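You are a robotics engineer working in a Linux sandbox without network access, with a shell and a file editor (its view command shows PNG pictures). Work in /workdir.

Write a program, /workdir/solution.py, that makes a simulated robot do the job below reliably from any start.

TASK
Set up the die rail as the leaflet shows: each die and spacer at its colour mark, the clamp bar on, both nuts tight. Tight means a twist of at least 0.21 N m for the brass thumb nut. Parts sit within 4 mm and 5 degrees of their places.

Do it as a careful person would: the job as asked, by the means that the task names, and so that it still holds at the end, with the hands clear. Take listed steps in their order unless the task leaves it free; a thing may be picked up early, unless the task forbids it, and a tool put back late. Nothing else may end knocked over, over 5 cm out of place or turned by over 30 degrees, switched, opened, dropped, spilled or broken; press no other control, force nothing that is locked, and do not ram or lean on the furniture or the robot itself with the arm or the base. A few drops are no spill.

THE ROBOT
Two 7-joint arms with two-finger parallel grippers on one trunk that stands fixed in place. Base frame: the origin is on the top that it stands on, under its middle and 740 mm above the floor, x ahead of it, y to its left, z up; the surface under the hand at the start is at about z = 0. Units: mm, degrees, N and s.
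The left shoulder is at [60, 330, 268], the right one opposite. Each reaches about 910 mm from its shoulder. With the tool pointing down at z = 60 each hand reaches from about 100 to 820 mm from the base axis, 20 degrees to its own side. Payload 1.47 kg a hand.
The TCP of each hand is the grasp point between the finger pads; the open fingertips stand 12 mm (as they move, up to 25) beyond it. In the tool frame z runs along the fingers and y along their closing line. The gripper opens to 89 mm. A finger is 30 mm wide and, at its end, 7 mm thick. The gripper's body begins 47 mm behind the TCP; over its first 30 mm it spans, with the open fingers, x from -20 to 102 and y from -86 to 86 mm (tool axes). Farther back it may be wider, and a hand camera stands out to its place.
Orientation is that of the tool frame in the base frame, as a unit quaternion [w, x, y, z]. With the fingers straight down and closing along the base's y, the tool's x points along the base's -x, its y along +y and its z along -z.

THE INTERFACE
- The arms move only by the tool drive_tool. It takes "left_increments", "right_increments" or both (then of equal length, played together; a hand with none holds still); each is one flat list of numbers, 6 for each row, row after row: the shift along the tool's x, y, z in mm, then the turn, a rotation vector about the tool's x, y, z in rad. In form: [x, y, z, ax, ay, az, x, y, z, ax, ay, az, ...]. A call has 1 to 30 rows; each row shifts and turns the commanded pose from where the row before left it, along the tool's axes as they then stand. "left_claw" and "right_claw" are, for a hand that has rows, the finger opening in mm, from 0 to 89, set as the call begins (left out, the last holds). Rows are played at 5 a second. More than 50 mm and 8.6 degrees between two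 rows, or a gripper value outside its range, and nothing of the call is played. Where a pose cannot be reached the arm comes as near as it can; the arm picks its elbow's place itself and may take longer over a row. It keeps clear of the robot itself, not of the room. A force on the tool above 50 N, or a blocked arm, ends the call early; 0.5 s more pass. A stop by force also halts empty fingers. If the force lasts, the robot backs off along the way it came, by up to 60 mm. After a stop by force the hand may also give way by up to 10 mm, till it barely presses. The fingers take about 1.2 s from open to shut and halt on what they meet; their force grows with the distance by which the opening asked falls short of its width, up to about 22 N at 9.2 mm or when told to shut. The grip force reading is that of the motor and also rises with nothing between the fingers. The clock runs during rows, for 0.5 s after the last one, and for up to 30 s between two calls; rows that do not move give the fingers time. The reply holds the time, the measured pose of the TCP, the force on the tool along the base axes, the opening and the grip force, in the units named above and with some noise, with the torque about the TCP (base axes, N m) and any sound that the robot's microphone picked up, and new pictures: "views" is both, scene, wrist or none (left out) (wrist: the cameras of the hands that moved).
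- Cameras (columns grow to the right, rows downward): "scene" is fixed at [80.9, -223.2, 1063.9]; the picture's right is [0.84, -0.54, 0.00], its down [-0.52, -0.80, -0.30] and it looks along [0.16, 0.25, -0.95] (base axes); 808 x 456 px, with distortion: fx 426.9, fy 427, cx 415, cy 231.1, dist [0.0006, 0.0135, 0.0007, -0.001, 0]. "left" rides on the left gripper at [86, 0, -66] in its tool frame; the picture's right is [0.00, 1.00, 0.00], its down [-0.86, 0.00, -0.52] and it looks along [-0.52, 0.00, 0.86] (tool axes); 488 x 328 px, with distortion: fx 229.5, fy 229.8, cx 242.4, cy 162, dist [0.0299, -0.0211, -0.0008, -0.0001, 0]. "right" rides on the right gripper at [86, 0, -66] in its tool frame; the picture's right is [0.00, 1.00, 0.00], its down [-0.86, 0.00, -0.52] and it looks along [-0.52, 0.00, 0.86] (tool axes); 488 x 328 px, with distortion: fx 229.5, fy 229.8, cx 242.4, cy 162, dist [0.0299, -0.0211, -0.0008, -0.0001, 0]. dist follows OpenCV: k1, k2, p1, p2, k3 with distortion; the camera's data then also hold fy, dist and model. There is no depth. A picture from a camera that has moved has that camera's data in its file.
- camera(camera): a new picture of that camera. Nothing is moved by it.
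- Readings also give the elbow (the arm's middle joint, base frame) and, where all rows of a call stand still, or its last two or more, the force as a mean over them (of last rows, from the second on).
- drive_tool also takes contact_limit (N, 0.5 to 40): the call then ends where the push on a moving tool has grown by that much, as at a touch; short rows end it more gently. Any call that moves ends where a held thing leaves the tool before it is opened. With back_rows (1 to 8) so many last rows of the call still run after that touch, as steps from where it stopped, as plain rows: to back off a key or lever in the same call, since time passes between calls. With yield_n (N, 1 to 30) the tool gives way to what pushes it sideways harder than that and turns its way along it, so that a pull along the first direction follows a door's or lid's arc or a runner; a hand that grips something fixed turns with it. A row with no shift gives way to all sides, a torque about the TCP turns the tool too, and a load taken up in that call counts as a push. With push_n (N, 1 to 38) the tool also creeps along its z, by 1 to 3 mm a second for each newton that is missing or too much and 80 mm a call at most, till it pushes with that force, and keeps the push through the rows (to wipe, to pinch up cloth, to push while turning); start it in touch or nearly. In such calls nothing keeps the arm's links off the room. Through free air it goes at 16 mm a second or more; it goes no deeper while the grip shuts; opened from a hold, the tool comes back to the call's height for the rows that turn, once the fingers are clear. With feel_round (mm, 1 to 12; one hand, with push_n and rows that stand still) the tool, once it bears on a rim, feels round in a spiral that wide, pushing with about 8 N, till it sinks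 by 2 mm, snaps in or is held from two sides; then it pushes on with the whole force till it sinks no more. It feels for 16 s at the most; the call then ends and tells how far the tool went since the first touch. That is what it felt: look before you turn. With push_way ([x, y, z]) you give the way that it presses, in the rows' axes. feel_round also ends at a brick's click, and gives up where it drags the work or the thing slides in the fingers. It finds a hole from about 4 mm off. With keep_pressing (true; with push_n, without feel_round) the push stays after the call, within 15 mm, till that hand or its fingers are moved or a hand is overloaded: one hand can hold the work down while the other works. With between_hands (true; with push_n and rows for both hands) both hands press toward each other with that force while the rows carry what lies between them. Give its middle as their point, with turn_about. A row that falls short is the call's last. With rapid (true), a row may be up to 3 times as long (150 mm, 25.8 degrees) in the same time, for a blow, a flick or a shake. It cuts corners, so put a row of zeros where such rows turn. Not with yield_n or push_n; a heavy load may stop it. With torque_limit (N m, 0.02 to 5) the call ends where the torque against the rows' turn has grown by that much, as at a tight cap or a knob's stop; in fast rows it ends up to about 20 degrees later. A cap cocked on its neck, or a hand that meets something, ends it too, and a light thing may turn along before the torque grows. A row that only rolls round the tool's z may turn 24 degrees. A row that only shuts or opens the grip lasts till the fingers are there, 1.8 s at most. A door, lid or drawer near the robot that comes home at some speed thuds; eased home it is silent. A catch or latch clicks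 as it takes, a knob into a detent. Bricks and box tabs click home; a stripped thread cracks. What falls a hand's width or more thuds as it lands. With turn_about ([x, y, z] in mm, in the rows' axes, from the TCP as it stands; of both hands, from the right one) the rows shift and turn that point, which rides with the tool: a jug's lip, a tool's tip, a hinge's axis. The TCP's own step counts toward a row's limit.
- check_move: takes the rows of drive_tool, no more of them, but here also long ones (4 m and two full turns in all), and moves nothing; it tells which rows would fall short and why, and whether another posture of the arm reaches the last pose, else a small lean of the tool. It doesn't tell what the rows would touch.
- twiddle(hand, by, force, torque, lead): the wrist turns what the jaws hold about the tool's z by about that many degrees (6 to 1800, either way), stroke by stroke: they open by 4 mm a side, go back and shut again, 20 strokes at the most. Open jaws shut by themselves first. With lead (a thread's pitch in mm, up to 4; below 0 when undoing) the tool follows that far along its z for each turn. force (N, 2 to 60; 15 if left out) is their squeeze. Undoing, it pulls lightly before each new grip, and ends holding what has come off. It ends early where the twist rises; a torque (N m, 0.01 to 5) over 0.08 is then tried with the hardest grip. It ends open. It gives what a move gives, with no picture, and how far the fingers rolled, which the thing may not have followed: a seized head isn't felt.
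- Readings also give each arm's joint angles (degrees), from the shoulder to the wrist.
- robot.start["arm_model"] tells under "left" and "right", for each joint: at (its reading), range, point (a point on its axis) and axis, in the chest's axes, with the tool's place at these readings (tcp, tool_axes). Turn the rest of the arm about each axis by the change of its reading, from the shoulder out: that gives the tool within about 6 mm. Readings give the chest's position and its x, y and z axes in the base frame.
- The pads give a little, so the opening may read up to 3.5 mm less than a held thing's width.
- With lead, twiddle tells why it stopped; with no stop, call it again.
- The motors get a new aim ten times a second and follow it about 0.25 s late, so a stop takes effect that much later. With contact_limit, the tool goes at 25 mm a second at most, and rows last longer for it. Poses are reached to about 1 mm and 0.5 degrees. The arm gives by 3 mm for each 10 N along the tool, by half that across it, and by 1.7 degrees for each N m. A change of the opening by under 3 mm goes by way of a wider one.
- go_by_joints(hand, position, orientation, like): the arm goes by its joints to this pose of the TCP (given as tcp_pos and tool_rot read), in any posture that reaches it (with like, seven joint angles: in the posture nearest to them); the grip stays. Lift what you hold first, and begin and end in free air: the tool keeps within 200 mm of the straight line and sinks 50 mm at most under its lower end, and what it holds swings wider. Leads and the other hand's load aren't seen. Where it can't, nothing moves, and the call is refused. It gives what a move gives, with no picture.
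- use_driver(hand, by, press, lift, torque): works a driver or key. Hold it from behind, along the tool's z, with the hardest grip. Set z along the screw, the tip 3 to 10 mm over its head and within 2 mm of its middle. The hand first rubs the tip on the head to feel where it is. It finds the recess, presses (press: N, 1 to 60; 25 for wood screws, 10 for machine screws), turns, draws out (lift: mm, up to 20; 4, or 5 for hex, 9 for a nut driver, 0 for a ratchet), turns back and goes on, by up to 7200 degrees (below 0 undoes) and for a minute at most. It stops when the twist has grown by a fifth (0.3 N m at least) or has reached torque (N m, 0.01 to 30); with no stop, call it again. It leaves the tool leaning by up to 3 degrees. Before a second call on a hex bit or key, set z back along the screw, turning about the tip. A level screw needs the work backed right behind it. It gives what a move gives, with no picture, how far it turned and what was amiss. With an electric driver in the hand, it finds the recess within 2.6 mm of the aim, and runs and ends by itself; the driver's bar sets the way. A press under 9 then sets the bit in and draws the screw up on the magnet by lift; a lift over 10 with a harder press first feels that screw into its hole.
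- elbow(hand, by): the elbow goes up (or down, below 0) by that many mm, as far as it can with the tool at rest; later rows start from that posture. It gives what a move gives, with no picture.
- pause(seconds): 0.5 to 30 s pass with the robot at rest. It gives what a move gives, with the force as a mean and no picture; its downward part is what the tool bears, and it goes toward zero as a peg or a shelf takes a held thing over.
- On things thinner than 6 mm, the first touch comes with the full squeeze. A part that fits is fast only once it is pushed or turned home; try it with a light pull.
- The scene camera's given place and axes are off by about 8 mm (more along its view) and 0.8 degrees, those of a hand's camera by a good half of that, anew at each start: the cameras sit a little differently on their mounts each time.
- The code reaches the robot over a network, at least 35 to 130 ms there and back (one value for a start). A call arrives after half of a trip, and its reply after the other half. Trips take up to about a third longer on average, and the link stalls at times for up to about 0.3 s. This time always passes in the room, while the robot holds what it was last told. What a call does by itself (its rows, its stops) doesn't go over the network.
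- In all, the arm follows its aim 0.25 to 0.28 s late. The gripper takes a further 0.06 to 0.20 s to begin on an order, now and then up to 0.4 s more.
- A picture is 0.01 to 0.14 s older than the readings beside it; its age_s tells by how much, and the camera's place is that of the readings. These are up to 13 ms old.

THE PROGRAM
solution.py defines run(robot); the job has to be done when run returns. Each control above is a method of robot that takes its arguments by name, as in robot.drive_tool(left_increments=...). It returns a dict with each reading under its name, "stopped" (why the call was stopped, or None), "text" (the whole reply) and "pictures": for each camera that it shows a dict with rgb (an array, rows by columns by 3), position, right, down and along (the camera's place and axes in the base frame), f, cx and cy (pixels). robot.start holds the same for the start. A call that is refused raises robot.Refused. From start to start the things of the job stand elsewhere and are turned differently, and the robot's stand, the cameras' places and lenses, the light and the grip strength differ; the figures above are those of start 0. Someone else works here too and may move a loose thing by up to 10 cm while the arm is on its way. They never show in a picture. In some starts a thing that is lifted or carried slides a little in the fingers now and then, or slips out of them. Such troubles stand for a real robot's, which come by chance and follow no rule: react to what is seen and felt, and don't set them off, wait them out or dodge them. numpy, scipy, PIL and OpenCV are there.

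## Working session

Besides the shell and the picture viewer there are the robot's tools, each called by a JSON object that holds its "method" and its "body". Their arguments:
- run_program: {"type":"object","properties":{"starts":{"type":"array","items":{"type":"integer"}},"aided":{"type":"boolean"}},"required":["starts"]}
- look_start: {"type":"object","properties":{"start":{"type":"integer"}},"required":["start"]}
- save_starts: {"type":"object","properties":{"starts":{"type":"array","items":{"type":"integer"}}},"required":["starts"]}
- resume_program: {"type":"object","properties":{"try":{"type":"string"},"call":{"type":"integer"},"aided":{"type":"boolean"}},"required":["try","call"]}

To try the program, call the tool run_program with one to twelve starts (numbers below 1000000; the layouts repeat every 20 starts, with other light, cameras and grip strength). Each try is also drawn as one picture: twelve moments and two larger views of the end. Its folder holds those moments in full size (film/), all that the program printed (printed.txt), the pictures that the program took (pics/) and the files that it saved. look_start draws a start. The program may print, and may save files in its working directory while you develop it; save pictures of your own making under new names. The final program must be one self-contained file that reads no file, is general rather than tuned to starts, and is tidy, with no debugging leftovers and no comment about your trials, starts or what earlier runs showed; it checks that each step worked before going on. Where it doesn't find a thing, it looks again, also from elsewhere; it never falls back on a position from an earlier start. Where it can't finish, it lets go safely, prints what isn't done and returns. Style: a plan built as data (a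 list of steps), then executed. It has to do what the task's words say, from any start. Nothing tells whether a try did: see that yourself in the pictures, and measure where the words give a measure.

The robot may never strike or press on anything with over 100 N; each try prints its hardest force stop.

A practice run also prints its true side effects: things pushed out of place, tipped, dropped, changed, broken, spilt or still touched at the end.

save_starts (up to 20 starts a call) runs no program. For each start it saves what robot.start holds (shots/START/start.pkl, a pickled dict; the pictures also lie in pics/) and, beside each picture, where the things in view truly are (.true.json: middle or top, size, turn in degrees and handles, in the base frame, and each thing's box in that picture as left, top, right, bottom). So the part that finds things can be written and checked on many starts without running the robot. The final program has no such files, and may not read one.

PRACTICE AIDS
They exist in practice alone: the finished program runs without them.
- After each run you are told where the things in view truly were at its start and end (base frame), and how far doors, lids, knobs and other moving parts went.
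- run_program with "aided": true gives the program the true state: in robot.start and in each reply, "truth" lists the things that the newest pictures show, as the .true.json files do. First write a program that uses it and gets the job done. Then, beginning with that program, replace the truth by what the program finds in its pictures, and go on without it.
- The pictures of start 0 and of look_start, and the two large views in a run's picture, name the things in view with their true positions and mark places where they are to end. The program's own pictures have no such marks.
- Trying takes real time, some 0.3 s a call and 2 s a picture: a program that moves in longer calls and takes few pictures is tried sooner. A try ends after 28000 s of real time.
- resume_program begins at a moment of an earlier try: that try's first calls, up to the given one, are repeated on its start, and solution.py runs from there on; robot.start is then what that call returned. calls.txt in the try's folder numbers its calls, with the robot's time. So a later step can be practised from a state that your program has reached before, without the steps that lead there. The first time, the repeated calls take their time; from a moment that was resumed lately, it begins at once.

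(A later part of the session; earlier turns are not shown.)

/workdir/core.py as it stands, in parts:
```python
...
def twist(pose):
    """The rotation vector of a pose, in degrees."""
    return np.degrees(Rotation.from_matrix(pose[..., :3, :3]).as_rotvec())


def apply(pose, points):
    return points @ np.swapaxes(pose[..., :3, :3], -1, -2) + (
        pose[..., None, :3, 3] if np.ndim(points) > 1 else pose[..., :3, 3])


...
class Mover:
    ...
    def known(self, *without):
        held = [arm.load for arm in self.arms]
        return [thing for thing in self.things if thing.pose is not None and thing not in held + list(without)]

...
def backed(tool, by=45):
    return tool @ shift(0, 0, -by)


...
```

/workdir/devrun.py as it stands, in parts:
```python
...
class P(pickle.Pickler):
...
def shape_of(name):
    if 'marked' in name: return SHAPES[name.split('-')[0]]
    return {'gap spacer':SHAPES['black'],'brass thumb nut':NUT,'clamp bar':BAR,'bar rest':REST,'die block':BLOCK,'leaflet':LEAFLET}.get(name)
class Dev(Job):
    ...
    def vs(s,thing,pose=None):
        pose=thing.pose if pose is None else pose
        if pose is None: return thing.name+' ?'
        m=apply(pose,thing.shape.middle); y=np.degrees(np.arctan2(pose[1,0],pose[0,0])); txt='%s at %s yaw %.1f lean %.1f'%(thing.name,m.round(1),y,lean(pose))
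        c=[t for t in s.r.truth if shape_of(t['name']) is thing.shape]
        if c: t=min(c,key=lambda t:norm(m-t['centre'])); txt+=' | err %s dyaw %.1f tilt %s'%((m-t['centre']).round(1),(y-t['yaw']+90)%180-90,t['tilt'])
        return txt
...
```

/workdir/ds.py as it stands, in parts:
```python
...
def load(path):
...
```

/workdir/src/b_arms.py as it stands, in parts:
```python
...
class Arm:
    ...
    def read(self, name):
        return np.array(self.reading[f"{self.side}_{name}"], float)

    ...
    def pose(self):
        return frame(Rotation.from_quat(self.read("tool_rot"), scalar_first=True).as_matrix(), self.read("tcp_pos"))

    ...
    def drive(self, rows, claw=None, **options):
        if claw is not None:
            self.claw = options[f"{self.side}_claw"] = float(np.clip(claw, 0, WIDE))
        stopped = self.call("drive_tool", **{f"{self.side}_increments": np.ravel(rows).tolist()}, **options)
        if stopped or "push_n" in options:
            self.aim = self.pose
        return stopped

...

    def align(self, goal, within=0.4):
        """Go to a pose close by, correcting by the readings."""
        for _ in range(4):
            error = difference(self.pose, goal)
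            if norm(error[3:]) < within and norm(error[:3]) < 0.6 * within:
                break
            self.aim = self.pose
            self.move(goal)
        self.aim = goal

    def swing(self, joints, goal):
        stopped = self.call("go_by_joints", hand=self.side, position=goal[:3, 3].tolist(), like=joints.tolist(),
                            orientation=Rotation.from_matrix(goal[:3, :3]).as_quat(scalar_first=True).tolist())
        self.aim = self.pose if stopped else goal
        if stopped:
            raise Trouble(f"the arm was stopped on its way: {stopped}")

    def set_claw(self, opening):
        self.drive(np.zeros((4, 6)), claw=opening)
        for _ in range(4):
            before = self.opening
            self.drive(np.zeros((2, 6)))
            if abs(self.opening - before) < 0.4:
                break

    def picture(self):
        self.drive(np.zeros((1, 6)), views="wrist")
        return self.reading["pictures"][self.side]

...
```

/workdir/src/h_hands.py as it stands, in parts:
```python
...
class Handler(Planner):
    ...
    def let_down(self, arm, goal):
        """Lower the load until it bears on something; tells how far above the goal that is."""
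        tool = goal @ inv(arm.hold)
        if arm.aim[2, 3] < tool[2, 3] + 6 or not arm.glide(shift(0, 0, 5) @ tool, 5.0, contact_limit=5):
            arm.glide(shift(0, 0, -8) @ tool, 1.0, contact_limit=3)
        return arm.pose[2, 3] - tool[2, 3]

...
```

```bash
cd /workdir && cat src/g_grips.py src/h_hands.py src/i_job.py; cat devrun.py rec.py build.py solution.py
```

```text
# ---------------------------------------------------------------- grips

CRUISE = 92.0                   # the height at which hands and their loads are clear of the low things
STEEPEST = 62.0                 # how far a hand may lean from the vertical


class Grips:
    """All the ways to pinch a shape: the tool's poses in its frame, the widths, and where the pads touch."""

    def __init__(self, shape):
        points, normals, areas, _ = shape.skin
        rows = []
        for closing, angle in itertools.product([0] if shape is NUT else [0, 90], range(0, 360, 15)):
            axes = shift(shape.middle) @ turn(Z, closing) @ turn(Y, angle) @ DOWN
            skin, cloud = apply(inv(axes), points), apply(inv(axes), shape.cloud)
            facing = abs(normals @ axes[:3, 1]) > 0.99
            for side, tip in grid(np.linspace(-10, 10, 9), range(-13, min(21, int(cloud[:, 2].min()) + 46), 3)):
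                half = abs(cloud[(abs(cloud[:, 0] - side) < PAD + 2.5) & (cloud[:, 2] < tip + 2.5), 1]).max(initial=0)
                touch = facing & (abs(skin[:, 0] - side) < PAD) & (skin[:, 2] < tip) & (abs(skin[:, 1]) > half - 0.5)
                area = areas[touch].sum() * (4 if shape in (NUT, BAR) else 1)
                if area > 260 and half < 33:
                    lever = np.average(skin[touch], 0, areas[touch])
                    rows += [(twin @ axes @ shift(side, 0, tip - fingertip(2 * half)), round(2 * half), lever, side,
                              500 / area + abs(side - lever[0]) / 12) for twin in shape.twins]
        self.poses, self.widths, self.levers, self.sides, self.costs = map(np.array, zip(*rows))
        self.shape = shape

    def costs_at(self, pose, steepest):
        """How awkward each grip is with the shape in this attitude; infinite if the hand meets the table."""
        tools = pose @ self.poses
        leans = 180 - lean(tools)
        torques = abs(np.cross(self.levers, tools[:, 2, :3])[:, 1]) * self.shape.radius / 400
        costs = np.where(leans < steepest, 3 * (leans / steepest) ** 2 + torques, np.inf)
        for width in np.unique(self.widths):
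            rows = np.flatnonzero((self.widths == width) & (leans < steepest))
            costs[rows[apply(tools[rows], gripper(width).corners)[..., 2].min(-1) < 2]] = np.inf
        return costs


grips_of = lru_cache(None)(Grips)


def backed(tool, by=45):
    return tool @ shift(0, 0, -by)


def raised(tool, cloud):
    """The pose straight above from which these points are at the cruising height."""
    return shift(np.maximum(15, CRUISE - apply(tool, cloud)[..., 2].min(-1))[..., None] * Z) @ tool


@dataclass
class Way:
    """How one arm takes a thing and brings it to a goal."""
    cost: float
    arm: Arm
    thing: Thing
    grip: np.ndarray            # the tool's pose in the thing's frame
    width: int
    goal: np.ndarray
    openings: tuple             # of the fingers, as they come and as they leave
    joints: tuple               # of the arm, at the thing and at the goal


class Planner(Scene):
    """Chooses grips, and places on the table where a part can be put down to be gripped anew."""

    def __init__(self, robot):
        super().__init__(robot)
        self.failed = []        # tool poses at which a grip did not work

    def site_room(self, thing, tools, width):
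        """For each of the tool's poses at a thing: the fingers' best opening, and the clearance then."""
        def room_along(paths, opening):
            return self.hand_room(np.stack(paths, 1), gripper(opening).cloud, thing, cap=8.0).min(1)

        room = room_along([shift(0, 0, up) @ tools for up in (0, 12, 30, 60)], width)
        away = [backed(tools, by) for by in (0, 15, 30, 45)] + [shift(0, 0, 25) @ backed(tools)]
        spares = np.array([7, 11, 16])
        rooms = np.minimum(room, [room_along(away, width + spare) for spare in spares])
        best = np.minimum(rooms, spares[:, None] / 2 - 0.1 * rooms).argmax(0)
        return width + spares[best], np.minimum(rooms, spares[:, None] / 2)[best, range(len(tools))]

    def way_with(self, thing, grip, width, goals, goal_costs):
        """The cheapest way with this grip, or None; and whether the hand has room for it at all."""
        tools = np.vstack([thing.pose[None], goals]) @ grip
        for sites in tools[:1], tools[1::1 + len(goals) // 16]:
            if min(self.hand_room(sites, gripper(opening).cloud, thing, cap=2.0).max()
                   for opening in (width + 7, width)) < 1.5:
                return None, False
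        openings, room = self.site_room(thing, tools, width)
        free = np.flatnonzero(room >= 1.5)
        if len(free) < 2 or room[0] < 1.5:
            return None, False
        ways, cloud = [], gripper(width).cloud
        for arm in self.arms:
            joints, costs = self.reach(arm, tools[free], cloud)
            for lifted in raised(backed(tools[free]), cloud), shift(0, 0, CRUISE) @ tools[free]:
                costs[~arm.chain.solve(lifted, joints)[1]] = np.inf
            costs += np.r_[0, goal_costs][free] + 4 / room[free] + abs(joints - joints[0]).max(1) / 150
            i = 1 + costs[1:].argmin()
            if np.isfinite(costs[0] + costs[i]):
                ways.append(Way(costs[0] + costs[i], arm, thing, grip, width, goals[free[i] - 1],
                                tuple(openings[free[[0, i]]]), tuple(joints[[0, i]])))
        return min(ways, key=lambda way: way.cost, default=None), True

    def plan(self, thing, goals, goal_costs=None, steepest=STEEPEST, centred=False):
        """The best way to bring a thing to one of these poses, which differ only along the table; or None."""
        grips = grips_of(thing.shape)
        costs = grips.costs + grips.costs_at(thing.pose, STEEPEST) + grips.costs_at(goals[0], steepest)
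        costs[centred & (grips.sides != 0)] = np.inf
        tools = thing.pose @ grips.poses
        for failed in self.failed:
            costs += 2 * np.exp(-norm(tools[:, :3, 3] - failed[:3, 3], axis=1) / 6
                                - norm(tools[:, :3, :3] - failed[:3, :3], axis=(1, 2)))
        goal_costs = np.zeros(len(goals)) if goal_costs is None else goal_costs
        ways, tried = [], np.zeros(len(costs))
        for i in np.argsort(costs)[:np.isfinite(costs).sum()]:
            if len(ways) == 10 or (ways and costs[i] + 1 > min(way.cost for way in ways)):
                break
            if tried[i] < 2:
                way, roomy = self.way_with(thing, grips.poses[i], grips.widths[i], goals, goal_costs)
                tried[abs(tools[:, :3, :3] - tools[i, :3, :3]).max((1, 2)) < 0.01] += roomy * (1 if way else 2)
                ways += [replace(way, cost=way.cost + costs[i])] if way else []
        return min(ways, key=lambda way: way.cost, default=None)

    def free_poses(self, thing, rest, arms):
        """Poses in a resting attitude on open stretches of the table in easy reach of these arms, and their costs."""
        others = self.known(thing, self.table)
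        places = self.table_places(20, 20, border=45)
        room = clearance(others, places[:, None] + grid([0], [0], [10, 60]), cap=130.0)
        costs = (130 - room) / 40 + norm(places - thing.middle, axis=1) / 300 + np.exp(-norm(places, axis=1) / 150) * 5
        for arm in arms:
            costs += ((norm((places - arm.chain.points[0])[:, :2], axis=1) - 430) / 150) ** 2
        spots = []
        while len(spots) < 4 and (room > 40).any():
            best = np.where(room > 40, costs, np.inf).argmin()
            spots.append(best)
            room[norm(places - places[best], axis=1) < 110] = 0
        yaws = np.arange(0, 360, 30)
        poses, costs = spread_out(rest[None], places[spots], yaws), np.repeat(costs[spots], len(yaws))
        free = clearance(others, apply(poses, thing.shape.cloud)) > 15 if spots else []
        if not np.any(free):
            raise Trouble("no free place on the table")
        return poses[free], costs[free]

    def handiest(self, point):
        """The arm that works most easily at a point."""
        return min(self.arms, key=lambda arm: abs(norm((point - arm.chain.points[0])[:2]) - 465))

    def plan_turnover(self, thing, goal):
        """A way to put a part on the open table, nearer to upright or within reach of the arm that serves its goal."""
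        taker, server = self.handiest(thing.middle), self.handiest(goal[:3, 3])
        for rest in sorted(thing.shape.rests, key=lean):
            way = self.plan(thing, *self.free_poses(thing, rest, [taker] if lean(thing.pose) > 20 else {taker, server}))
            if way:
                return way
        raise Trouble(f"no grip on the {thing.name}")
# ---------------------------------------------------------------- picking and placing

class Handler(Planner):
    """Picks things up, carries them and puts them down."""

    def hover(self, arm, goal, joints):
        self.travel(arm, goal, arm.chain.solve(goal[None], joints)[0][0])
        return self.snap(arm)

    def take(self, way):
        arm, thing, opening = way.arm, way.thing, way.openings[0]
        view = self.hover(arm, raised(backed(thing.pose @ way.grip), gripper(WIDE).cloud), way.joints[0])
        self.check_round(view, thing.middle)
        thing.pose = settled(thing.shape, self.evidence((*thing.views, view), thing).polish(thing.pose))
        tool = thing.pose @ way.grip
        self.failed.append(tool)
        arm.move(backed(tool), claw=opening)
        arm.align(backed(tool))
        arm.move(tool, 5.0, contact_limit=6)
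        arm.set_claw(0)
        if not way.width - 5 < arm.opening < way.width + 2.5:
            self.forget(thing)
            raise Trouble(f"the fingers did not close on the {thing.name} as expected")
        arm.load, arm.hold, arm.width, thing.fitted = thing, inv(way.grip), way.width, False
        arm.move(shift(0, 0, 15) @ tool, 3.0, contact_limit=18)
        arm.move(raised(tool, arm.cloud()), 15.0)
        self.failed.pop()

    def see_load(self, arm, views):
        """Find how the load lies in the fingers; between the pads it can only slide and swivel."""
        thing, tool = arm.load, arm.pose
        evidence, pose = self.evidence(views, thing), tool @ arm.hold
        basis = np.array([np.r_[tool[:3, 1], 0, 0, 0], np.r_[0, 0, 0, tool[:3, 0]], np.r_[0, 0, 0, tool[:3, 2]]])
        poses = nudge(pose, grid(range(-40, 41, 8), range(-12, 13, 4), range(-8, 21, 4)) @ basis, tool[:3, 3])
        poses = np.vstack([pose[None], evidence.best(poses, evidence.score(poses, 3, 120), 3, (5, 10))])
        pose = evidence.polish(evidence.climb(poses, np.array([3, 3, 3, 2, 2, 2]), basis=basis)[0][0], basis)
        if evidence.agreement(pose[None])[0] < 0.25:
            raise Trouble(f"the {thing.name} is not seen in the fingers")
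        arm.hold = inv(tool) @ pose
        return evidence

    def carry(self, way):
        """Bring the load over its goal and check that it can be let down there."""
        arm = way.arm
        view = self.hover(arm, raised(way.goal @ way.grip, arm.cloud()), way.joints[1])
        self.see_load(arm, [view])
        self.check_round(view, way.goal[:3, 3])
        if self.site_room(way.thing, (way.goal @ inv(arm.hold))[None], way.width)[1][0] < 0:
            raise Trouble(f"the {way.thing.name} has slid too far in the fingers")
        return view

    def let_down(self, arm, goal):
        """Lower the load until it bears on something; tells how far above the goal that is."""
        tool = goal @ inv(arm.hold)
        if arm.aim[2, 3] < tool[2, 3] + 6 or not arm.glide(shift(0, 0, 5) @ tool, 5.0, contact_limit=5):
            arm.glide(shift(0, 0, -8) @ tool, 1.0, contact_limit=3)
        return arm.pose[2, 3] - tool[2, 3]

    def let_go(self, arm, opening):
        thing, tool = arm.load, arm.pose
        thing.pose, thing.views, arm.load = tool @ arm.hold, (), None
        arm.set_claw(opening)
        arm.move(backed(tool), 5.0, contact_limit=8)
        arm.move(raised(backed(tool), gripper(WIDE).cloud), claw=WIDE)

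    def put_on_table(self, way):
        arm, thing = way.arm, way.thing
        self.carry(way)
        if self.let_down(arm, way.goal) > 6:
            raise Trouble(f"the {thing.name} met something on its way down")
        self.let_go(arm, way.openings[1])
        self.forget(thing)
        self.identify(apply(way.goal, thing.shape.middle), thing)
        self.search()

    def fetch(self, shape, goal, **limits):
        """Bring a thing of this shape over a goal, by way of the table if it has to be turned or handed over."""
        for _ in range(4):
            loose = [thing for thing in self.known() if thing.shape is shape and not thing.fitted]
            thing = min(loose, key=lambda thing: norm(thing.middle - goal[:3, 3]))
            way = self.plan(thing, goal @ shape.twins, **limits)
            if way:
                self.take(way)
                return way, self.carry(way)
            way = self.plan_turnover(thing, goal)
            self.take(way)
            self.put_on_table(way)
        raise Trouble(f"the {thing.name} could not be brought into a useful grip")
# ---------------------------------------------------------------- the job

class Job(Handler):
    """The steps of the leaflet."""

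    def __init__(self, robot):
        super().__init__(robot)
        self.seated = {}

    def seat(self, index):
        """Put a die or spacer into the slot at its mark."""
        shape = die_shape(*ROW[index])
        place = shift(MARKS[index] - 1.3 - 0.1 * index, 0.3, SEAT - TANG)
        way, view = self.fetch(shape, self.rail.pose @ place, steepest=16)
        arm, thing, along = way.arm, way.thing, self.rail.pose[:3, 0]
        gap = 2.4 if index == len(ROW) - 1 else 4
        aside = shift(gap * along) @ way.goal
        arm.move(shift(0, 0, 60) @ aside @ inv(arm.hold))
        arm.align(arm.aim)
        arm.move(shift(0, 0, 14) @ aside @ inv(arm.hold), 5.0, contact_limit=5)
        arm.align(arm.aim)
        height = self.let_down(arm, aside)
        if height > 3:
            raise Trouble(f"the {thing.name} did not go into the slot")
        goal = shift(0, 0, height) @ way.goal @ inv(arm.hold)
        arm.move(shift(0, 0, 1) @ arm.pose)
        arm.glide(shift(0, 0, 1) @ goal, 0.7, contact_limit=4)
        self.let_down(arm, shift(0, 0, height) @ way.goal)
        self.let_go(arm, way.openings[1])
        evidence = self.evidence([self.snap(arm)], thing)
        thing.pose = evidence.polish(evidence.climb(way.goal[None], np.array([0, 0, 1, 2, 2, 0]), basis=ON_TABLE)[0][0],
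                                     ON_TABLE)
        thing.fitted, self.seated[index] = True, thing
"""Development only: run the job with logging, checkpoints and comparison with the truth."""
import sys,os,pickle,time,traceback,glob,json; sys.path.insert(0,'/workdir')
import core
from core import *
import rec
np.set_printoptions(precision=2,suppress=True,linewidth=200)
SHAPES={'bar':BAR,'nut':NUT,'rail':RAIL,'block':BLOCK,'rest':REST,'leaf':LEAFLET,'trunk':TRUNK,**{c:die_shape(c,l) for c,l in ROW}}
class P(pickle.Pickler):
    def persistent_id(s,o):
        if isinstance(o,rec.Rec): return 'robot'
        if isinstance(o,Shape):
            for k,v in SHAPES.items():
                if v is o: return k
class U(pickle.Unpickler):
    def persistent_load(s,k): return s.robot if k=='robot' else SHAPES[k]
def save(job,name):
    for t in job.things:
        for v in t.views: v.__dict__.pop('tints',None)
    with open(name,'wb') as f: P(f).dump(job.__dict__)
def restore(name,robot,cls):
    with open(name,'rb') as f: u=U(f); u.robot=robot; d=u.load()
    job=cls.__new__(cls); job.__dict__.update(d); job.r=robot
    return job
def shape_of(name):
    if 'marked' in name: return SHAPES[name.split('-')[0]]
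    return {'gap spacer':SHAPES['black'],'brass thumb nut':NUT,'clamp bar':BAR,'bar rest':REST,'die block':BLOCK,'leaflet':LEAFLET}.get(name)
class Dev(Job):
    def __init__(s,r): s.r=r; super().__init__(r)
    def vs(s,thing,pose=None):
        pose=thing.pose if pose is None else pose
        if pose is None: return thing.name+' ?'
        m=apply(pose,thing.shape.middle); y=np.degrees(np.arctan2(pose[1,0],pose[0,0])); txt='%s at %s yaw %.1f lean %.1f'%(thing.name,m.round(1),y,lean(pose))
        c=[t for t in s.r.truth if shape_of(t['name']) is thing.shape]
        if c: t=min(c,key=lambda t:norm(m-t['centre'])); txt+=' | err %s dyaw %.1f tilt %s'%((m-t['centre']).round(1),(y-t['yaw']+90)%180-90,t['tilt'])
        return txt
    def snap(s,arm):
        v=super().snap(arm); s.lastview=v; return v
    def identify(s,place,guess):
        before=s.missing(); super().identify(place,guess); new=[t for t in before if t.pose is not None]
        s.r.p('IDENT',place.round(),guess.name,'->',[s.vs(t) for t in new])
    def has_moved(s,thing,view):
        m=super().has_moved(thing,view); ev=s.evidence([view],thing); a,c,e=ev.terms(thing.pose[None],.7,600)[:,0]
        if m or (a>.05*thing.shape.skin[2].sum() and c<.45*a): s.r.p('MOVED' if m else 'weak',s.vs(thing),'area %.2f vote %.2f'%(a/thing.shape.skin[2].sum(),c/(a+1)))
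        return m
    def take(s,w):
        s.r.p('TAKE',s.vs(w.thing),'%s c%.1f w%d open%s lean %d>%d g%s'%(w.arm.side,w.cost,w.width,np.array(w.openings),180-lean(w.thing.pose@w.grip),180-lean(w.goal@w.grip),(w.grip[:3,3]+w.grip[:3,2]*fingertip(w.width)).round(1)),'goal',w.goal[:3,3]); super().take(w)
    def see_load(s,arm,views):
        h=arm.hold; ev=super().see_load(arm,views); m=arm.load.shape.middle
        s.r.p('HOLD change rot',twist(arm.hold@inv(h)),'shift',apply(arm.hold,m)-apply(h,m),'agree',ev.agreement((arm.pose@arm.hold)[None]),s.vs(arm.load,arm.pose@arm.hold)); return ev
    def let_down(s,arm,goal):
        h=super().let_down(arm,goal); s.r.p('DOWN %.1f'%h,'in rail',(inv(s.rail.pose)@arm.pose@arm.hold)[:3,3]); return h
def play(robot,steps,resume=None,cls=Dev):
    r=rec.Rec(robot); job=restore(resume,r,cls) if resume else cls(r)
    if resume:
        for a in job.arms: a.reading=robot.start
    for name,*args in steps:
        r.p('STEP',name,args)
        try: getattr(job,name)(*args)
        except Exception as e:
            r.p('FAILED',traceback.format_exc()[-900:]); print('failed',name,args,e); save(job,'fail_%d.pkl'%r.n); return job
        save(job,'ck_%d.pkl'%r.n)
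        if name=='seat': t=job.seated[args[0]]; r.p('SEATED',(inv(job.rail.pose)@t.pose)[:3,3]-(MARKS[args[0]],0,14),job.vs(t))
        if name=='survey':
            for t in job.large: r.p(job.vs(t))
    print('done',round(time.time()-r.t0)); return job
"""Development only: a recording stand-in for the robot."""
import pickle,time,numpy as np
class Rec:
    def __init__(s,robot):
        s.robot=robot; s.start=robot.start; s.Refused=robot.Refused; s.n=0
        s.log=open('log.txt','w'); s.f=open('rec.pkl','wb'); pickle.dump(('start',{},robot.start),s.f); s.t0=time.time()
        s.truth=[]; s.note(robot.start); s.last=time.time()
    def note(s,r):
        for t in r.get('truth') or []:
            s.truth=[u for u in s.truth if not(u['name']==t['name'] and (np.linalg.norm(np.subtract(u['centre'],t['centre']))<15 or t['name'] not in('gap spacer','brass thumb nut','die block')))]+[t]
    def p(s,*a): print(*a,file=s.log,flush=True)
    def __getattr__(s,name):
        def call(**kw):
            t=time.time(); think=t-s.last
            h=kw.get('hand') or ('left' if 'left_increments' in kw else 'right')
            short={k:(np.round(np.reshape(v,(-1,6)).sum(0)*[1,1,1,57.3,57.3,57.3],1).tolist() if 'increments' in k else np.round(v,1).tolist() if k in('position',) else v) for k,v in kw.items() if k not in('hand','orientation','like')}
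            short=' '.join('%s=%s'%(k.replace('_increments',''),v) for k,v in short.items())
            try: r=getattr(s.robot,name)(**kw)
            except s.Refused as e:
                s.p('   REFUSED',name,h,short,e,np.round(kw.get('like',0))); pickle.dump((name,kw,str(e)),s.f); s.last=time.time(); raise
            s.n+=1; pickle.dump((name,kw,r),s.f); s.f.flush(); s.note(r); s.last=time.time()
            if 't' in r:
                extra=r['text'].split('\n')[0][:300] if name=='twiddle' or 'push_n' in kw else ''
                dj=np.round(abs(np.subtract(r[h+'_joint angles'],kw['like'])).max()) if 'like' in kw else ''
                s.p('  %d t%.0f [%.1f+%.1f] %s %s %s -> %s F%s w%s g%s %s %s %s'%(s.n,r['t'],think,s.last-t,name[:5],h[0],short,r[h+'_tcp_pos'],r[h+'_ft_force'],r[h+'_grip_width'],r[h+'_grip_force'],dj,r['stopped'] or '',extra))
            return r
        return call
def load(path):
    out=[]
    with open(path,'rb') as f:
        while True:
            try: out.append(pickle.load(f))
            except EOFError: return out
import glob,sys
def source():
    return "\n\n".join(open(f).read() for f in sorted(glob.glob('/workdir/src/[a-z]_*.py')))
if __name__=='__main__':
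    s=source(); open('/workdir/core.py','w').write(s)
    if 'final' in sys.argv: open('/workdir/solution.py','w').write(s)
    print(len(s.splitlines()),'lines; longest',max(map(len,s.splitlines())))
import sys; sys.path.insert(0,'/workdir')
from devrun import *
def run(robot): play(robot,[('survey',)]+[('seat',i) for i in range(8)])
```

```bash
cd /workdir && sed -n '/STEP seat/,$p' runs/010_start0/log.txt | cut -c1-260
```

```text
STEP seat [0]
TAKE blue die at [ 284.9 -308.9   36.6] yaw -85.1 lean 0.0 | err [-0.1  0.1  0.6] dyaw 0.9 tilt 0 left c2.7 w24 open[40 40] lean 0>0 g[-0.  0. 24.] goal [324.83 112.26  14.  ]
  82 t253 [5.0+3.9] go_by r position=[230.0, -600.0, 320.0] -> [229.1, -600.2, 320.1] F[0.0, 0.3, 0.1] w88.7 g0.0 1.0  
  83 t256 [0.3+2.1] go_by l position=[579.5, 271.5, 356.0] -> [578.9, 273.2, 356.6] F[0.3, 0.4, -0.3] w88.8 g0.0 1.0  
  84 t258 [0.0+2.8] go_by l position=[284.9, -308.9, 119.5] -> [285.9, -308.3, 119.5] F[0.2, 0.2, 0.2] w88.8 g0.0 1.0  
  85 t260 [0.0+1.9] drive l left=[0.0, 0.0, 0.0, 0.0, 0.0, 0.0] views=wrist -> [285.2, -309.2, 119.5] F[0.6, 0.3, 0.2] w88.8 g0.1   
  86 t262 [2.0+1.6] drive l left=[0.1, -0.0, 15.3, -0.0, 0.0, 0.3] left_claw=40.0 -> [284.3, -309.2, 104.3] F[0.3, 0.5, 0.4] w39.6 g0.0   
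  87 t263 [0.0+0.9] drive l left=[-0.1, -0.7, 0.2, -0.1, 0.2, -0.3] -> [285.9, -309.2, 104.1] F[0.2, 0.2, 0.4] w39.9 g0.0   
  88 t265 [0.0+0.9] drive l left=[-0.2, 0.9, -0.0, 0.2, -0.2, 0.2] -> [284.9, -308.5, 104.1] F[0.3, 0.5, 0.0] w39.9 g0.0   
  89 t266 [0.0+0.8] drive l left=[0.5, -0.0, -0.0, 0.0, 0.0, 0.1] -> [284.5, -308.8, 103.7] F[0.1, -0.3, 0.2] w39.9 g0.2   
  90 t267 [0.0+0.8] drive l left=[0.3, -0.4, -0.4, 0.0, 0.0, -0.1] -> [285.4, -309.4, 104.9] F[0.6, -0.1, 0.3] w39.9 g0.1   
  91 t270 [0.0+2.0] drive l left=[0.0, 0.0, 45.0, -0.0, -0.0, 0.0] contact_limit=6 -> [285.0, -309.5, 59.1] F[0.1, 0.3, -0.2] w39.7 g0.1   
  92 t272 [0.0+2.6] drive l left=[0.0, 0.0, 0.0, 0.0, 0.0, 0.0] left_claw=0.0 -> [284.9, -309.5, 59.0] F[-0.1, 0.1, 0.6] w24.0 g21.4   
  93 t273 [0.0+1.1] drive l left=[0.0, 0.0, 0.0, 0.0, 0.0, 0.0] -> [284.9, -309.5, 59.0] F[-1.1, 0.7, 0.7] w24.0 g22.2   
  94 t275 [0.0+2.3] drive l left=[0.0, -0.0, -15.0, -0.0, -0.0, 0.0] contact_limit=18 -> [284.5, -310.4, 73.6] F[-0.7, 1.0, -5.7] w24.0 g21.5   
  95 t277 [0.1+1.9] drive l left=[0.0, -0.0, -66.8, -0.0, -0.0, 0.0] -> [285.5, -311.1, 141.2] F[0.0, -0.2, -4.7] w24.0 g21.5   
  96 t280 [0.5+2.8] go_by l position=[324.8, 112.3, 140.9] -> [325.0, 112.5, 141.1] F[0.5, -0.6, -5.5] w24.0 g22.1 1.0  
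  97 t280 [0.0+1.8] drive l left=[0.0, 0.0, 0.0, 0.0, 0.0, 0.0] views=wrist -> [325.2, 112.0, 141.2] F[0.0, -0.1, -6.6] w24.0 g22.0   
HOLD change rot [ 0.    0.66 -0.  ] shift [-0.45 -0.    0.07] agree [0.54] blue die at [325.2 112.5 118.2] yaw -90.0 lean 0.4 | err [0.2 0.5 0.2] dyaw 0.0 tilt 0
  98 t282 [1.1+2.1] drive l left=[4.7, 0.0, 17.9, -0.0, -0.7, 0.0] -> [324.3, 108.1, 122.6] F[0.4, 0.4, -5.2] w24.0 g21.8   
  99 t284 [0.0+1.2] drive l left=[0.5, -0.5, -0.4, -0.2, -0.0, -0.1] -> [325.0, 106.5, 122.6] F[0.2, 0.1, -5.3] w24.0 g21.9   
  100 t285 [0.0+1.2] drive l left=[-1.1, 0.2, -0.4, 0.3, 0.1, -0.1] -> [324.7, 108.3, 123.0] F[0.2, 0.0, -4.5] w24.0 g22.2   
  101 t286 [0.0+1.8] drive l left=[0.8, -0.1, 0.0, -0.1, -0.1, -0.1] -> [325.3, 107.5, 123.6] F[-0.5, 0.1, -5.3] w24.0 g21.7   
  102 t287 [0.0+1.1] drive l left=[-0.0, 0.5, 0.6, -0.1, -0.1, 0.4] -> [324.7, 106.8, 123.2] F[0.7, 0.3, -6.0] w24.0 g22.0   
  103 t290 [0.0+2.8] drive l left=[0.5, -0.0, 46.0, -0.0, 0.0, -0.0] contact_limit=5 -> [324.5, 107.3, 77.2] F[-0.3, -0.5, -5.7] w24.0 g22.0   
  104 t291 [0.0+1.0] drive l left=[-0.2, -0.3, 0.2, -0.1, -0.1, -0.1] -> [324.5, 107.3, 77.3] F[0.9, 0.6, -5.1] w24.0 g21.6   
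  105 t293 [0.0+1.0] drive l left=[-0.2, -0.3, 0.3, -0.1, -0.1, -0.1] -> [325.1, 107.5, 76.5] F[-0.3, -1.0, -5.1] w24.0 g22.5   
  106 t294 [0.0+1.0] drive l left=[-0.1, 0.3, -0.5, 0.4, 0.2, -0.1] -> [324.9, 107.6, 77.4] F[-0.2, 1.2, -5.8] w24.0 g22.0   
  107 t295 [0.0+1.1] drive l left=[0.1, 0.1, 0.4, -0.1, -0.1, -0.1] -> [324.4, 107.9, 76.9] F[-0.3, 0.0, -5.7] w24.0 g22.1   
  108 t296 [0.0+1.3] drive l left=[0.1, -0.0, 9.0, -0.0, 0.0, -0.0] contact_limit=5 -> [325.0, 107.2, 67.7] F[-0.2, -0.5, -5.2] w24.0 g21.8   
  109 t298 [0.0+2.0] drive l left=[0.2, -0.0, 13.0, -0.0, 0.0, -0.0] contact_limit=3 -> [325.1, 108.7, 63.1] F[-0.9, 0.1, -5.0] w24.0 g22.0  stopped in row 7 (left hand): the force on the tool changed by as much as was asked; the commanded pose now lies on the
DOWN 0.1 in rail [-119.24    0.63   14.12]
  110 t300 [0.0+1.2] drive l left=[-0.0, -0.0, -1.0, 0.0, -0.0, -0.0] -> [324.6, 107.7, 64.0] F[0.3, -1.0, -6.4] w24.0 g22.3   
  111 t302 [0.0+1.6] drive l left=[-2.8, 0.3, 0.0, -0.1, -0.1, 0.4] contact_limit=4 -> [324.6, 110.5, 64.7] F[0.0, 0.6, -5.1] w24.0 g22.1   
  112 t303 [0.0+1.7] drive l left=[0.1, 0.0, 9.0, -0.0, 0.0, -0.0] contact_limit=3 -> [324.7, 110.8, 63.5] F[0.9, 0.6, -6.2] w24.0 g21.8  stopped in row 3 (left hand): the force on the tool changed by as much as was asked; the commanded pose now lies on the ro
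DOWN 0.4 in rail [-121.76    0.37   14.52]
  113 t304 [0.0+1.1] drive l left=[0.0, 0.0, 0.0, 0.0, 0.0, 0.0] left_claw=40.0 -> [324.6, 110.9, 63.4] F[-0.6, 0.8, -0.3] w39.3 g0.1   
  114 t306 [0.0+0.7] drive l left=[0.0, 0.0, 0.0, 0.0, 0.0, 0.0] -> [324.6, 110.8, 63.4] F[0.2, -0.6, 0.8] w39.3 g0.0   
  115 t308 [0.0+1.7] drive l left=[-0.0, 0.0, -45.0, -0.0, -0.0, 0.0] contact_limit=8 -> [324.6, 109.0, 107.8] F[-0.1, 0.0, -0.7] w39.3 g0.0   
  116 t310 [0.0+1.1] drive l left=[-0.3, -0.1, -15.0, -0.0, -0.0, 0.0] left_claw=89.0 -> [323.9, 109.7, 123.2] F[-0.3, -0.7, 0.6] w88.7 g0.0   
  117 t311 [0.0+1.4] drive l left=[0.0, 0.0, 0.0, 0.0, 0.0, 0.0] views=wrist -> [323.9, 109.7, 123.2] F[0.7, -0.1, 0.9] w88.7 g0.0   
SEATED [-0.04 -0.01  0.  ] blue die at [324.5 111.   40. ] yaw -90.0 lean 0.0 | err [-0.5 -0.   0. ] dyaw -0.0 tilt 0
STEP seat [1]
TAKE white die at [445.9 219.5  26. ] yaw 126.1 lean 0.0 | err [-0.1 -0.5  0. ] dyaw 0.1 tilt 0 right c4.5 w24 open[40 35] lean 0>0 g[ 7.5  0.  24. ] goal [324.9   69.61  14.  ]
  118 t319 [6.4+4.3] go_by l position=[230.0, 600.0, 320.0] -> [229.7, 600.3, 320.4] F[0.5, 0.4, 0.2] w88.7 g0.0 1.0  
  119 t321 [0.1+2.1] go_by r position=[581.1, -340.9, 349.7] -> [580.3, -342.2, 349.4] F[-0.4, 0.2, -0.4] w88.7 g0.1 0.0  
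  120 t324 [0.0+1.6] go_by r position=[441.5, 225.6, 109.0] -> [442.3, 224.6, 108.7] F[0.4, 0.2, -0.3] w88.7 g0.0 1.0  
  121 t326 [0.0+1.7] drive r right=[0.0, 0.0, 0.0, 0.0, 0.0, 0.0] views=wrist -> [441.1, 225.4, 109.0] F[0.1, 0.8, 0.2] w88.7 g0.2   
  122 t328 [2.4+1.5] drive r right=[0.0, -0.1, 14.9, 0.0, 0.0, -0.3] right_claw=40.0 -> [442.0, 226.8, 93.8] F[0.1, -0.9, 0.4] w40.3 g0.0   
  123 t330 [0.0+1.0] drive r right=[0.7, 1.1, -0.3, -0.2, 0.1, -0.2] -> [441.0, 225.0, 94.8] F[-0.6, 0.8, -0.1] w40.3 g0.0   
  124 t331 [0.0+0.8] drive r right=[-0.2, -0.8, 0.7, 0.2, -0.1, 0.3] -> [441.5, 226.0, 93.5] F[-0.1, -0.3, 0.5] w40.3 g0.1   
  125 t332 [0.0+0.8] drive r right=[0.4, 0.2, -0.6, 0.3, -0.2, -0.2] -> [441.6, 224.4, 93.6] F[-0.2, 0.6, -0.3] w40.3 g0.1   
  126 t333 [0.0+0.8] drive r right=[-1.0, -0.7, -0.5, -0.2, 0.1, -0.2] -> [441.4, 225.8, 94.5] F[0.8, 0.3, -0.1] w40.3 g0.0   
  127 t336 [0.0+1.8] drive r right=[-0.0, 0.0, 45.0, -0.0, 0.0, -0.0] contact_limit=6 -> [441.7, 226.7, 49.3] F[-0.7, -0.2, -0.9] w40.3 g0.1   
  128 t338 [0.0+2.2] drive r right=[0.0, 0.0, 0.0, 0.0, 0.0, 0.0] right_claw=0.0 -> [441.5, 226.7, 49.2] F[-0.6, -0.6, 0.7] w23.7 g22.0   
  129 t339 [0.0+1.0] drive r right=[0.0, 0.0, 0.0, 0.0, 0.0, 0.0] -> [441.6, 226.7, 49.2] F[0.4, -0.6, 1.0] w23.7 g22.2   
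  130 t341 [0.0+2.0] drive r right=[-0.0, -0.0, -15.0, -0.0, 0.0, -0.0] contact_limit=18 -> [441.1, 226.0, 64.0] F[-0.4, 0.2, -2.1] w23.7 g21.6   
  131 t343 [0.0+2.1] drive r right=[-0.0, -0.0, -76.8, -0.0, 0.0, -0.0] -> [441.2, 227.1, 142.1] F[0.1, -0.4, -1.8] w23.7 g21.6   
  132 t347 [0.4+3.8] go_by r position=[324.9, 62.1, 140.9] -> [325.0, 62.2, 141.4] F[0.3, -0.6, -1.6] w23.7 g22.3 3.0  
  133 t348 [0.0+1.7] drive r right=[0.0, 0.0, 0.0, 0.0, 0.0, 0.0] views=wrist -> [325.1, 62.3, 141.3] F[0.6, -0.5, -1.4] w23.7 g22.1   
HOLD change rot [  0.   -14.03  -0.  ] shift [ 6.74  0.   -6.41] agree [0.28] white die at [325.1  76.5 124.8] yaw -90.1 lean 14.0 | err [0.1 5.5 6.8] dyaw -0.1 tilt 0
FAILED Traceback (most recent call last):
  File "/workdir/devrun.py", line 58, in play
    try: getattr(job,name)(*args)
         ~~~~~~~~~~~~~~~~~^^^^^^^
  File "/workdir/core.py", line 1502, in seat
    way, view = self.fetch(shape, self.rail.pose @ place, steepest=16)
                ~~~~~~~~~~^^^^^^^^^^^^^^^^^^^^^^^^^^^^^^^^^^^^^^^^^^^^
  File "/workdir/core.py", line 1482, in fetch
    return way, self.carry(way)
                ~~~~~~~~~~^^^^^
  File "/workdir/core.py", line 1447, in carry
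    raise Trouble(f"the {way.thing.name} has slid too far in the fingers")
core.Trouble: the white die has slid too far in the fingers
```

View /workdir/start0/pics/000_scene.png

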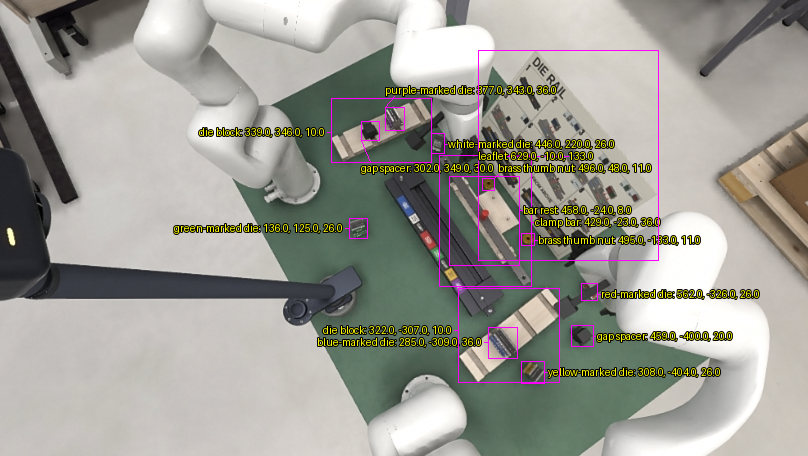

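```bash
cd /workdir && python3 - <<'E'
import re
p='src/b_arms.py'; s=open(p).read()
a=s.index('    def align('); b=s.index('    def swing(')
s=s[:a]+s[b:]
a=s.index('    def set_claw('); b=s.index('    def picture(')
s=s[:a]+'''    def set_claw(self, opening):
        self.drive(np.zeros((5, 6)), claw=opening)

'''+s[b:]
open(p,'w').write(s)
p='src/h_hands.py'; s=open(p).read()
s=s.replace("        arm.align(backed(tool))\n","")
open(p,'w').write(s)
p='src/i_job.py'; s=open(p).read()
s=s.replace("        arm.align(arm.aim)\n","")
open(p,'w').write(s)
p='devrun.py'; s=open(p).read()
a=s.index('    def see_load('); b=s.index('    def let_down(')
s=s[:a]+'''    def keep_hand(s,arm,view,tag):
        c=[t for t in s.r.truth if shape_of(t['name']) is arm.load.shape]; m=apply(arm.pose@arm.hold,arm.load.shape.middle)
        t=min(c,key=lambda t:norm(m-t['centre'])) if c else None
        view.__dict__.pop('tints',None)
        with open('hand_%d_%s.pkl'%(s.r.n,tag),'wb') as f: P(f).dump(dict(view=view,hold=arm.hold,tool=arm.pose,thing=replace(arm.load,views=()),others=[replace(k,views=()) for k in s.known()],truth=t,width=arm.opening))
    def see_load(s,arm,views):
        s.keep_hand(arm,views[0],'goal')
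        if TRUST:
            s.r.p('HOLD trusted',s.vs(arm.load,arm.pose@arm.hold)); return
        h=arm.hold; ev=super().see_load(arm,views); m=arm.load.shape.middle
        s.r.p('HOLD change rot',twist(arm.hold@inv(h)),'shift',apply(arm.hold,m)-apply(h,m),s.vs(arm.load,arm.pose@arm.hold)); return ev
'''+s[b:]
s=s.replace("class Dev(Job):","TRUST=True\nclass Dev(Job):")
open(p,'w').write(s)
E
python3 build.py; df -h /workdir | tail -1; du -sh runs; ls runs | head -40
```

```text
1503 lines; longest 120
/dev/vda        252G  2.2G   79G   3% /
669M	runs
002_start1
003_start0
004_start0
005_start17
006_start14
006_start4
007_start12
007_start13
007_start16
007_start18
007_start19
007_start3
007_start7
007_start9
008_start11
009_start11
010_start0
010_start2
```

{"method": "run_program", "body": {"starts": [0,1,2,5], "aided": true}}

```text
start 0: the program ran to its end; ended at 501 s after 202 calls; force stops 0; side effects: dr gap1 is still touched; picture: runs/011_start0/film.png
truly, at the start (base frame, mm): green-marked die middle [136.0, 125.0, 26.0], turned 169.0 degrees; gap spacer middle [302.0, 349.0, 30.0], turned -94.0 degrees; purple-marked die middle [377.0, 343.0, 36.0], turned -94.0 degrees; white-marked die middle [446.0, 220.0, 26.0], turned -54.0 degrees; yellow-marked die middle [308.0, -404.0, 26.0], turned 15.0 degrees; blue-marked die middle [285.0, -309.0, 36.0], turned -86.0 degrees; gap spacer middle [459.0, -400.0, 20.0], turned -177.0 degrees; red-marked die middle [562.0, -326.0, 26.0], turned -180.0 degrees; clamp bar middle [429.0, -23.0, 36.0], turned -92.0 degrees; brass thumb nut middle [496.0, 48.0, 11.0], turned 37.0 degrees; brass thumb nut middle [495.0, -133.0, 11.0], turned -1.0 degrees; bar rest middle [458.0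, -24.0, 8.0], turned -92.0 degrees; leaflet middle [629.0, -10.0, 133.0], turned -90.0 degrees; die block middle [322.0, -307.0, 10.0], turned -86.0 degrees; die block middle [339.0, 346.0, 10.0], turned -94.0 degrees
truly, at the end (base frame, mm): green-marked die middle [325.0, -42.0, 40.0], turned 90.0 degrees; gap spacer middle [325.0, 42.0, 34.0], turned -90.0 degrees; purple-marked die middle [377.0, 343.0, 36.0], turned -94.0 degrees; white-marked die middle [325.0, 69.0, 40.0], turned 90.0 degrees; blue-marked die middle [325.0, 111.0, 40.0], turned -90.0 degrees; gap spacer middle [326.0, -77.0, 41.0], turned 90.0 degrees; red-marked die middle [325.0, 2.0, 40.0], turned -90.0 degrees; clamp bar middle [429.0, -23.0, 36.0], turned -92.0 degrees; brass thumb nut middle [496.0, 48.0, 11.0], turned 37.0 degrees; brass thumb nut middle [495.0, -133.0, 11.0], turned -1.0 degrees; bar rest middle [458.0, -24.0, 8.0], turned -92.0 degrees; die block middle [322.0, -307.0, 10.0], turned -86.0 degrees; leaflet middle [629.0, -10.0, 133.0], turned -90.0 degrees; die block middle [339.0, 346.0, 10.0], turned -94.0 degrees
failed seat [5] the spacer did not go into the slot

start 1: the program ran to its end; ended at 272 s after 91 calls; force stops 0; side effects: dr blue is still touched; picture: runs/011_start1/film.png
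truly, at the start (base frame, mm): green-marked die middle [294.0, 284.0, 24.0], turned -168.0 degrees; gap spacer middle [341.0, 450.0, 20.0], turned -7.0 degrees; purple-marked die middle [405.0, 466.0, 26.0], turned -42.0 degrees; white-marked die middle [481.0, 226.0, 26.0], turned -44.0 degrees; yellow-marked die middle [220.0, -199.0, 26.0], turned 102.0 degrees; blue-marked die middle [347.0, -265.0, 36.0], turned -90.0 degrees; gap spacer middle [419.0, -365.0, 20.0], turned -7.0 degrees; red-marked die middle [579.0, -243.0, 26.0], turned 65.0 degrees; clamp bar middle [392.0, 80.0, 35.0], turned -82.0 degrees; brass thumb nut middle [473.0, 167.0, 11.0], turned 154.0 degrees; brass thumb nut middle [477.0, 23.0, 17.0], turned -33.0 degrees; die block middle [385.0, -265.0, 10.0], turned -90.0 degrees; leaflet middle [622.0, 42.0, 133.0], turned -91.0 degrees; die block middle [385.0, 346.0, 10.0], turned -90.0 degrees; bar rest middle [435.0, 55.0, 8.0], turned -90.0 degrees
truly, at the end (base frame, mm): green-marked die middle [294.0, 284.0, 24.0], turned -168.0 degrees; gap spacer middle [341.0, 450.0, 20.0], turned -7.0 degrees; purple-marked die middle [405.0, 466.0, 26.0], turned -42.0 degrees; white-marked die middle [481.0, 226.0, 26.0], turned -44.0 degrees; yellow-marked die middle [220.0, -199.0, 26.0], turned 102.0 degrees; blue-marked die middle [325.0, 161.0, 118.0], turned -90.0 degrees; gap spacer middle [419.0, -365.0, 20.0], turned -7.0 degrees; red-marked die middle [579.0, -243.0, 26.0], turned 65.0 degrees; clamp bar middle [392.0, 80.0, 35.0], turned -82.0 degrees; brass thumb nut middle [473.0, 167.0, 11.0], turned 154.0 degrees; brass thumb nut middle [477.0, 23.0, 17.0], turned -33.0 degrees; bar rest middle [435.0, 55.0, 8.0],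 turned -90.0 degrees; die block middle [385.0, 346.0, 10.0], turned -90.0 degrees; leaflet middle [622.0, 42.0, 133.0], turned -91.0 degrees
failed seat [0] no longer in its place: green die

start 2: the program ran to its end; ended at 540 s after 216 calls; force stops 0; side effects: none; picture: runs/011_start2/film.png
truly, at the start (base frame, mm): green-marked die middle [335.0, 514.0, 26.0], turned -12.0 degrees; gap spacer middle [407.0, 486.0, 20.0], turned -121.0 degrees; purple-marked die middle [372.0, 384.0, 36.0], turned -90.0 degrees; white-marked die middle [547.0, 452.0, 26.0], turned 88.0 degrees; yellow-marked die middle [161.0, -196.0, 26.0], turned -168.0 degrees; blue-marked die middle [389.0, -330.0, 26.0], turned -58.0 degrees; gap spacer middle [415.0, -220.0, 30.0], turned -88.0 degrees; red-marked die middle [592.0, -222.0, 26.0], turned 149.0 degrees; clamp bar middle [419.0, 114.0, 36.0], turned -93.0 degrees; brass thumb nut middle [478.0, 147.0, 17.0], turned -93.0 degrees; brass thumb nut middle [489.0, 64.0, 17.0], turned 37.0 degrees; die block middle [378.0, -222.0, 10.0], turned -88.0 degrees; die block middle [334.0, 384.0, 10.0], turned -90.0 degrees; leaflet middle [623.0, 57.0, 133.0], turned -91.0 degrees; bar rest middle [448.0, 113.0, 8.0], turned -93.0 degrees
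truly, at the end (base frame, mm): green-marked die middle [325.0, 59.0, 40.0], turned -90.0 degrees; gap spacer middle [325.0, 141.0, 34.0], turned 90.0 degrees; purple-marked die middle [372.0, 384.0, 36.0], turned -90.0 degrees; white-marked die middle [325.0, 169.0, 40.0], turned 90.0 degrees; yellow-marked die middle [161.0, -196.0, 26.0], turned -168.0 degrees; blue-marked die middle [325.0, 211.0, 40.0], turned 90.0 degrees; gap spacer middle [325.0, 26.0, 34.0], turned -90.0 degrees; red-marked die middle [325.0, 101.0, 40.0], turned -90.0 degrees; clamp bar middle [419.0, 114.0, 36.0], turned -93.0 degrees; brass thumb nut middle [478.0, 147.0, 17.0], turned -93.0 degrees; brass thumb nut middle [489.0, 64.0, 17.0], turned 37.0 degrees; leaflet middle [623.0, 57.0, 133.0], turned -91.0 degrees; bar rest middle [448.0, 113.0, 8.0], turned -93.0 degrees; die block middle [334.0, 384.0, 10.0], turned -90.0 degrees
failed seat [6] go_by_joints was refused: it found no way there; nothing moved

start 5: the program ran to its end; ended at 366 s after 137 calls; force stops 0; side effects: dr gap0 is still touched; picture: runs/011_start5/film.png
truly, at the start (base frame, mm): green-marked die middle [175.0, 247.0, 26.0], turned 83.0 degrees; gap spacer middle [279.0, 381.0, 20.0], turned 117.0 degrees; purple-marked die middle [395.0, 346.0, 24.0], turned -18.0 degrees; white-marked die middle [586.0, 308.0, 26.0], turned 50.0 degrees; yellow-marked die middle [136.0, -213.0, 26.0], turned -103.0 degrees; blue-marked die middle [342.0, -342.0, 36.0], turned -90.0 degrees; gap spacer middle [413.0, -408.0, 19.0], turned -160.0 degrees; red-marked die middle [563.0, -276.0, 26.0], turned -71.0 degrees; clamp bar middle [426.0, -38.0, 36.0], turned -91.0 degrees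; brass thumb nut middle [494.0, 87.0, 11.0], turned 16.0 degrees; brass thumb nut middle [477.0, -118.0, 11.0], turned -94.0 degrees; die block middle [379.0, 283.0, 10.0], turned -91.0 degrees; die block middle [379.0, -342.0, 10.0], turned -90.0 degrees; leaflet middle [629.0, -3.0, 133.0], turned -90.0 degrees; bar rest middle [455.0, -38.0, 8.0], turned -91.0 degrees
truly, at the end (base frame, mm): green-marked die middle [175.0, 247.0, 26.0], turned 83.0 degrees; gap spacer middle [325.0, 42.0, 112.0], turned -90.0 degrees; purple-marked die middle [395.0, 346.0, 24.0], turned -18.0 degrees; white-marked die middle [325.0, 69.0, 40.0], turned 90.0 degrees; yellow-marked die middle [136.0, -213.0, 26.0], turned -103.0 degrees; blue-marked die middle [325.0, 112.0, 40.0], turned -90.0 degrees; gap spacer middle [413.0, -408.0, 19.0], turned -160.0 degrees; red-marked die middle [563.0, -276.0, 26.0], turned -71.0 degrees; clamp bar middle [426.0, -38.0, 36.0], turned -91.0 degrees; brass thumb nut middle [494.0, 87.0, 11.0], turned 16.0 degrees; brass thumb nut middle [477.0, -118.0, 11.0], turned -94.0 degrees; bar rest middle [455.0, -38.0, 8.0], turned -91.0 degrees; die block middle [379.0, 283.0, 10.0], turned -91.0 degrees; leaflet middle [629.0, -3.0, 133.0], turned -90.0 degrees; die block middle [378.0, -342.0, 10.0], turned -90.0 degrees
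failed seat [2] no longer in its place: bar rest
```

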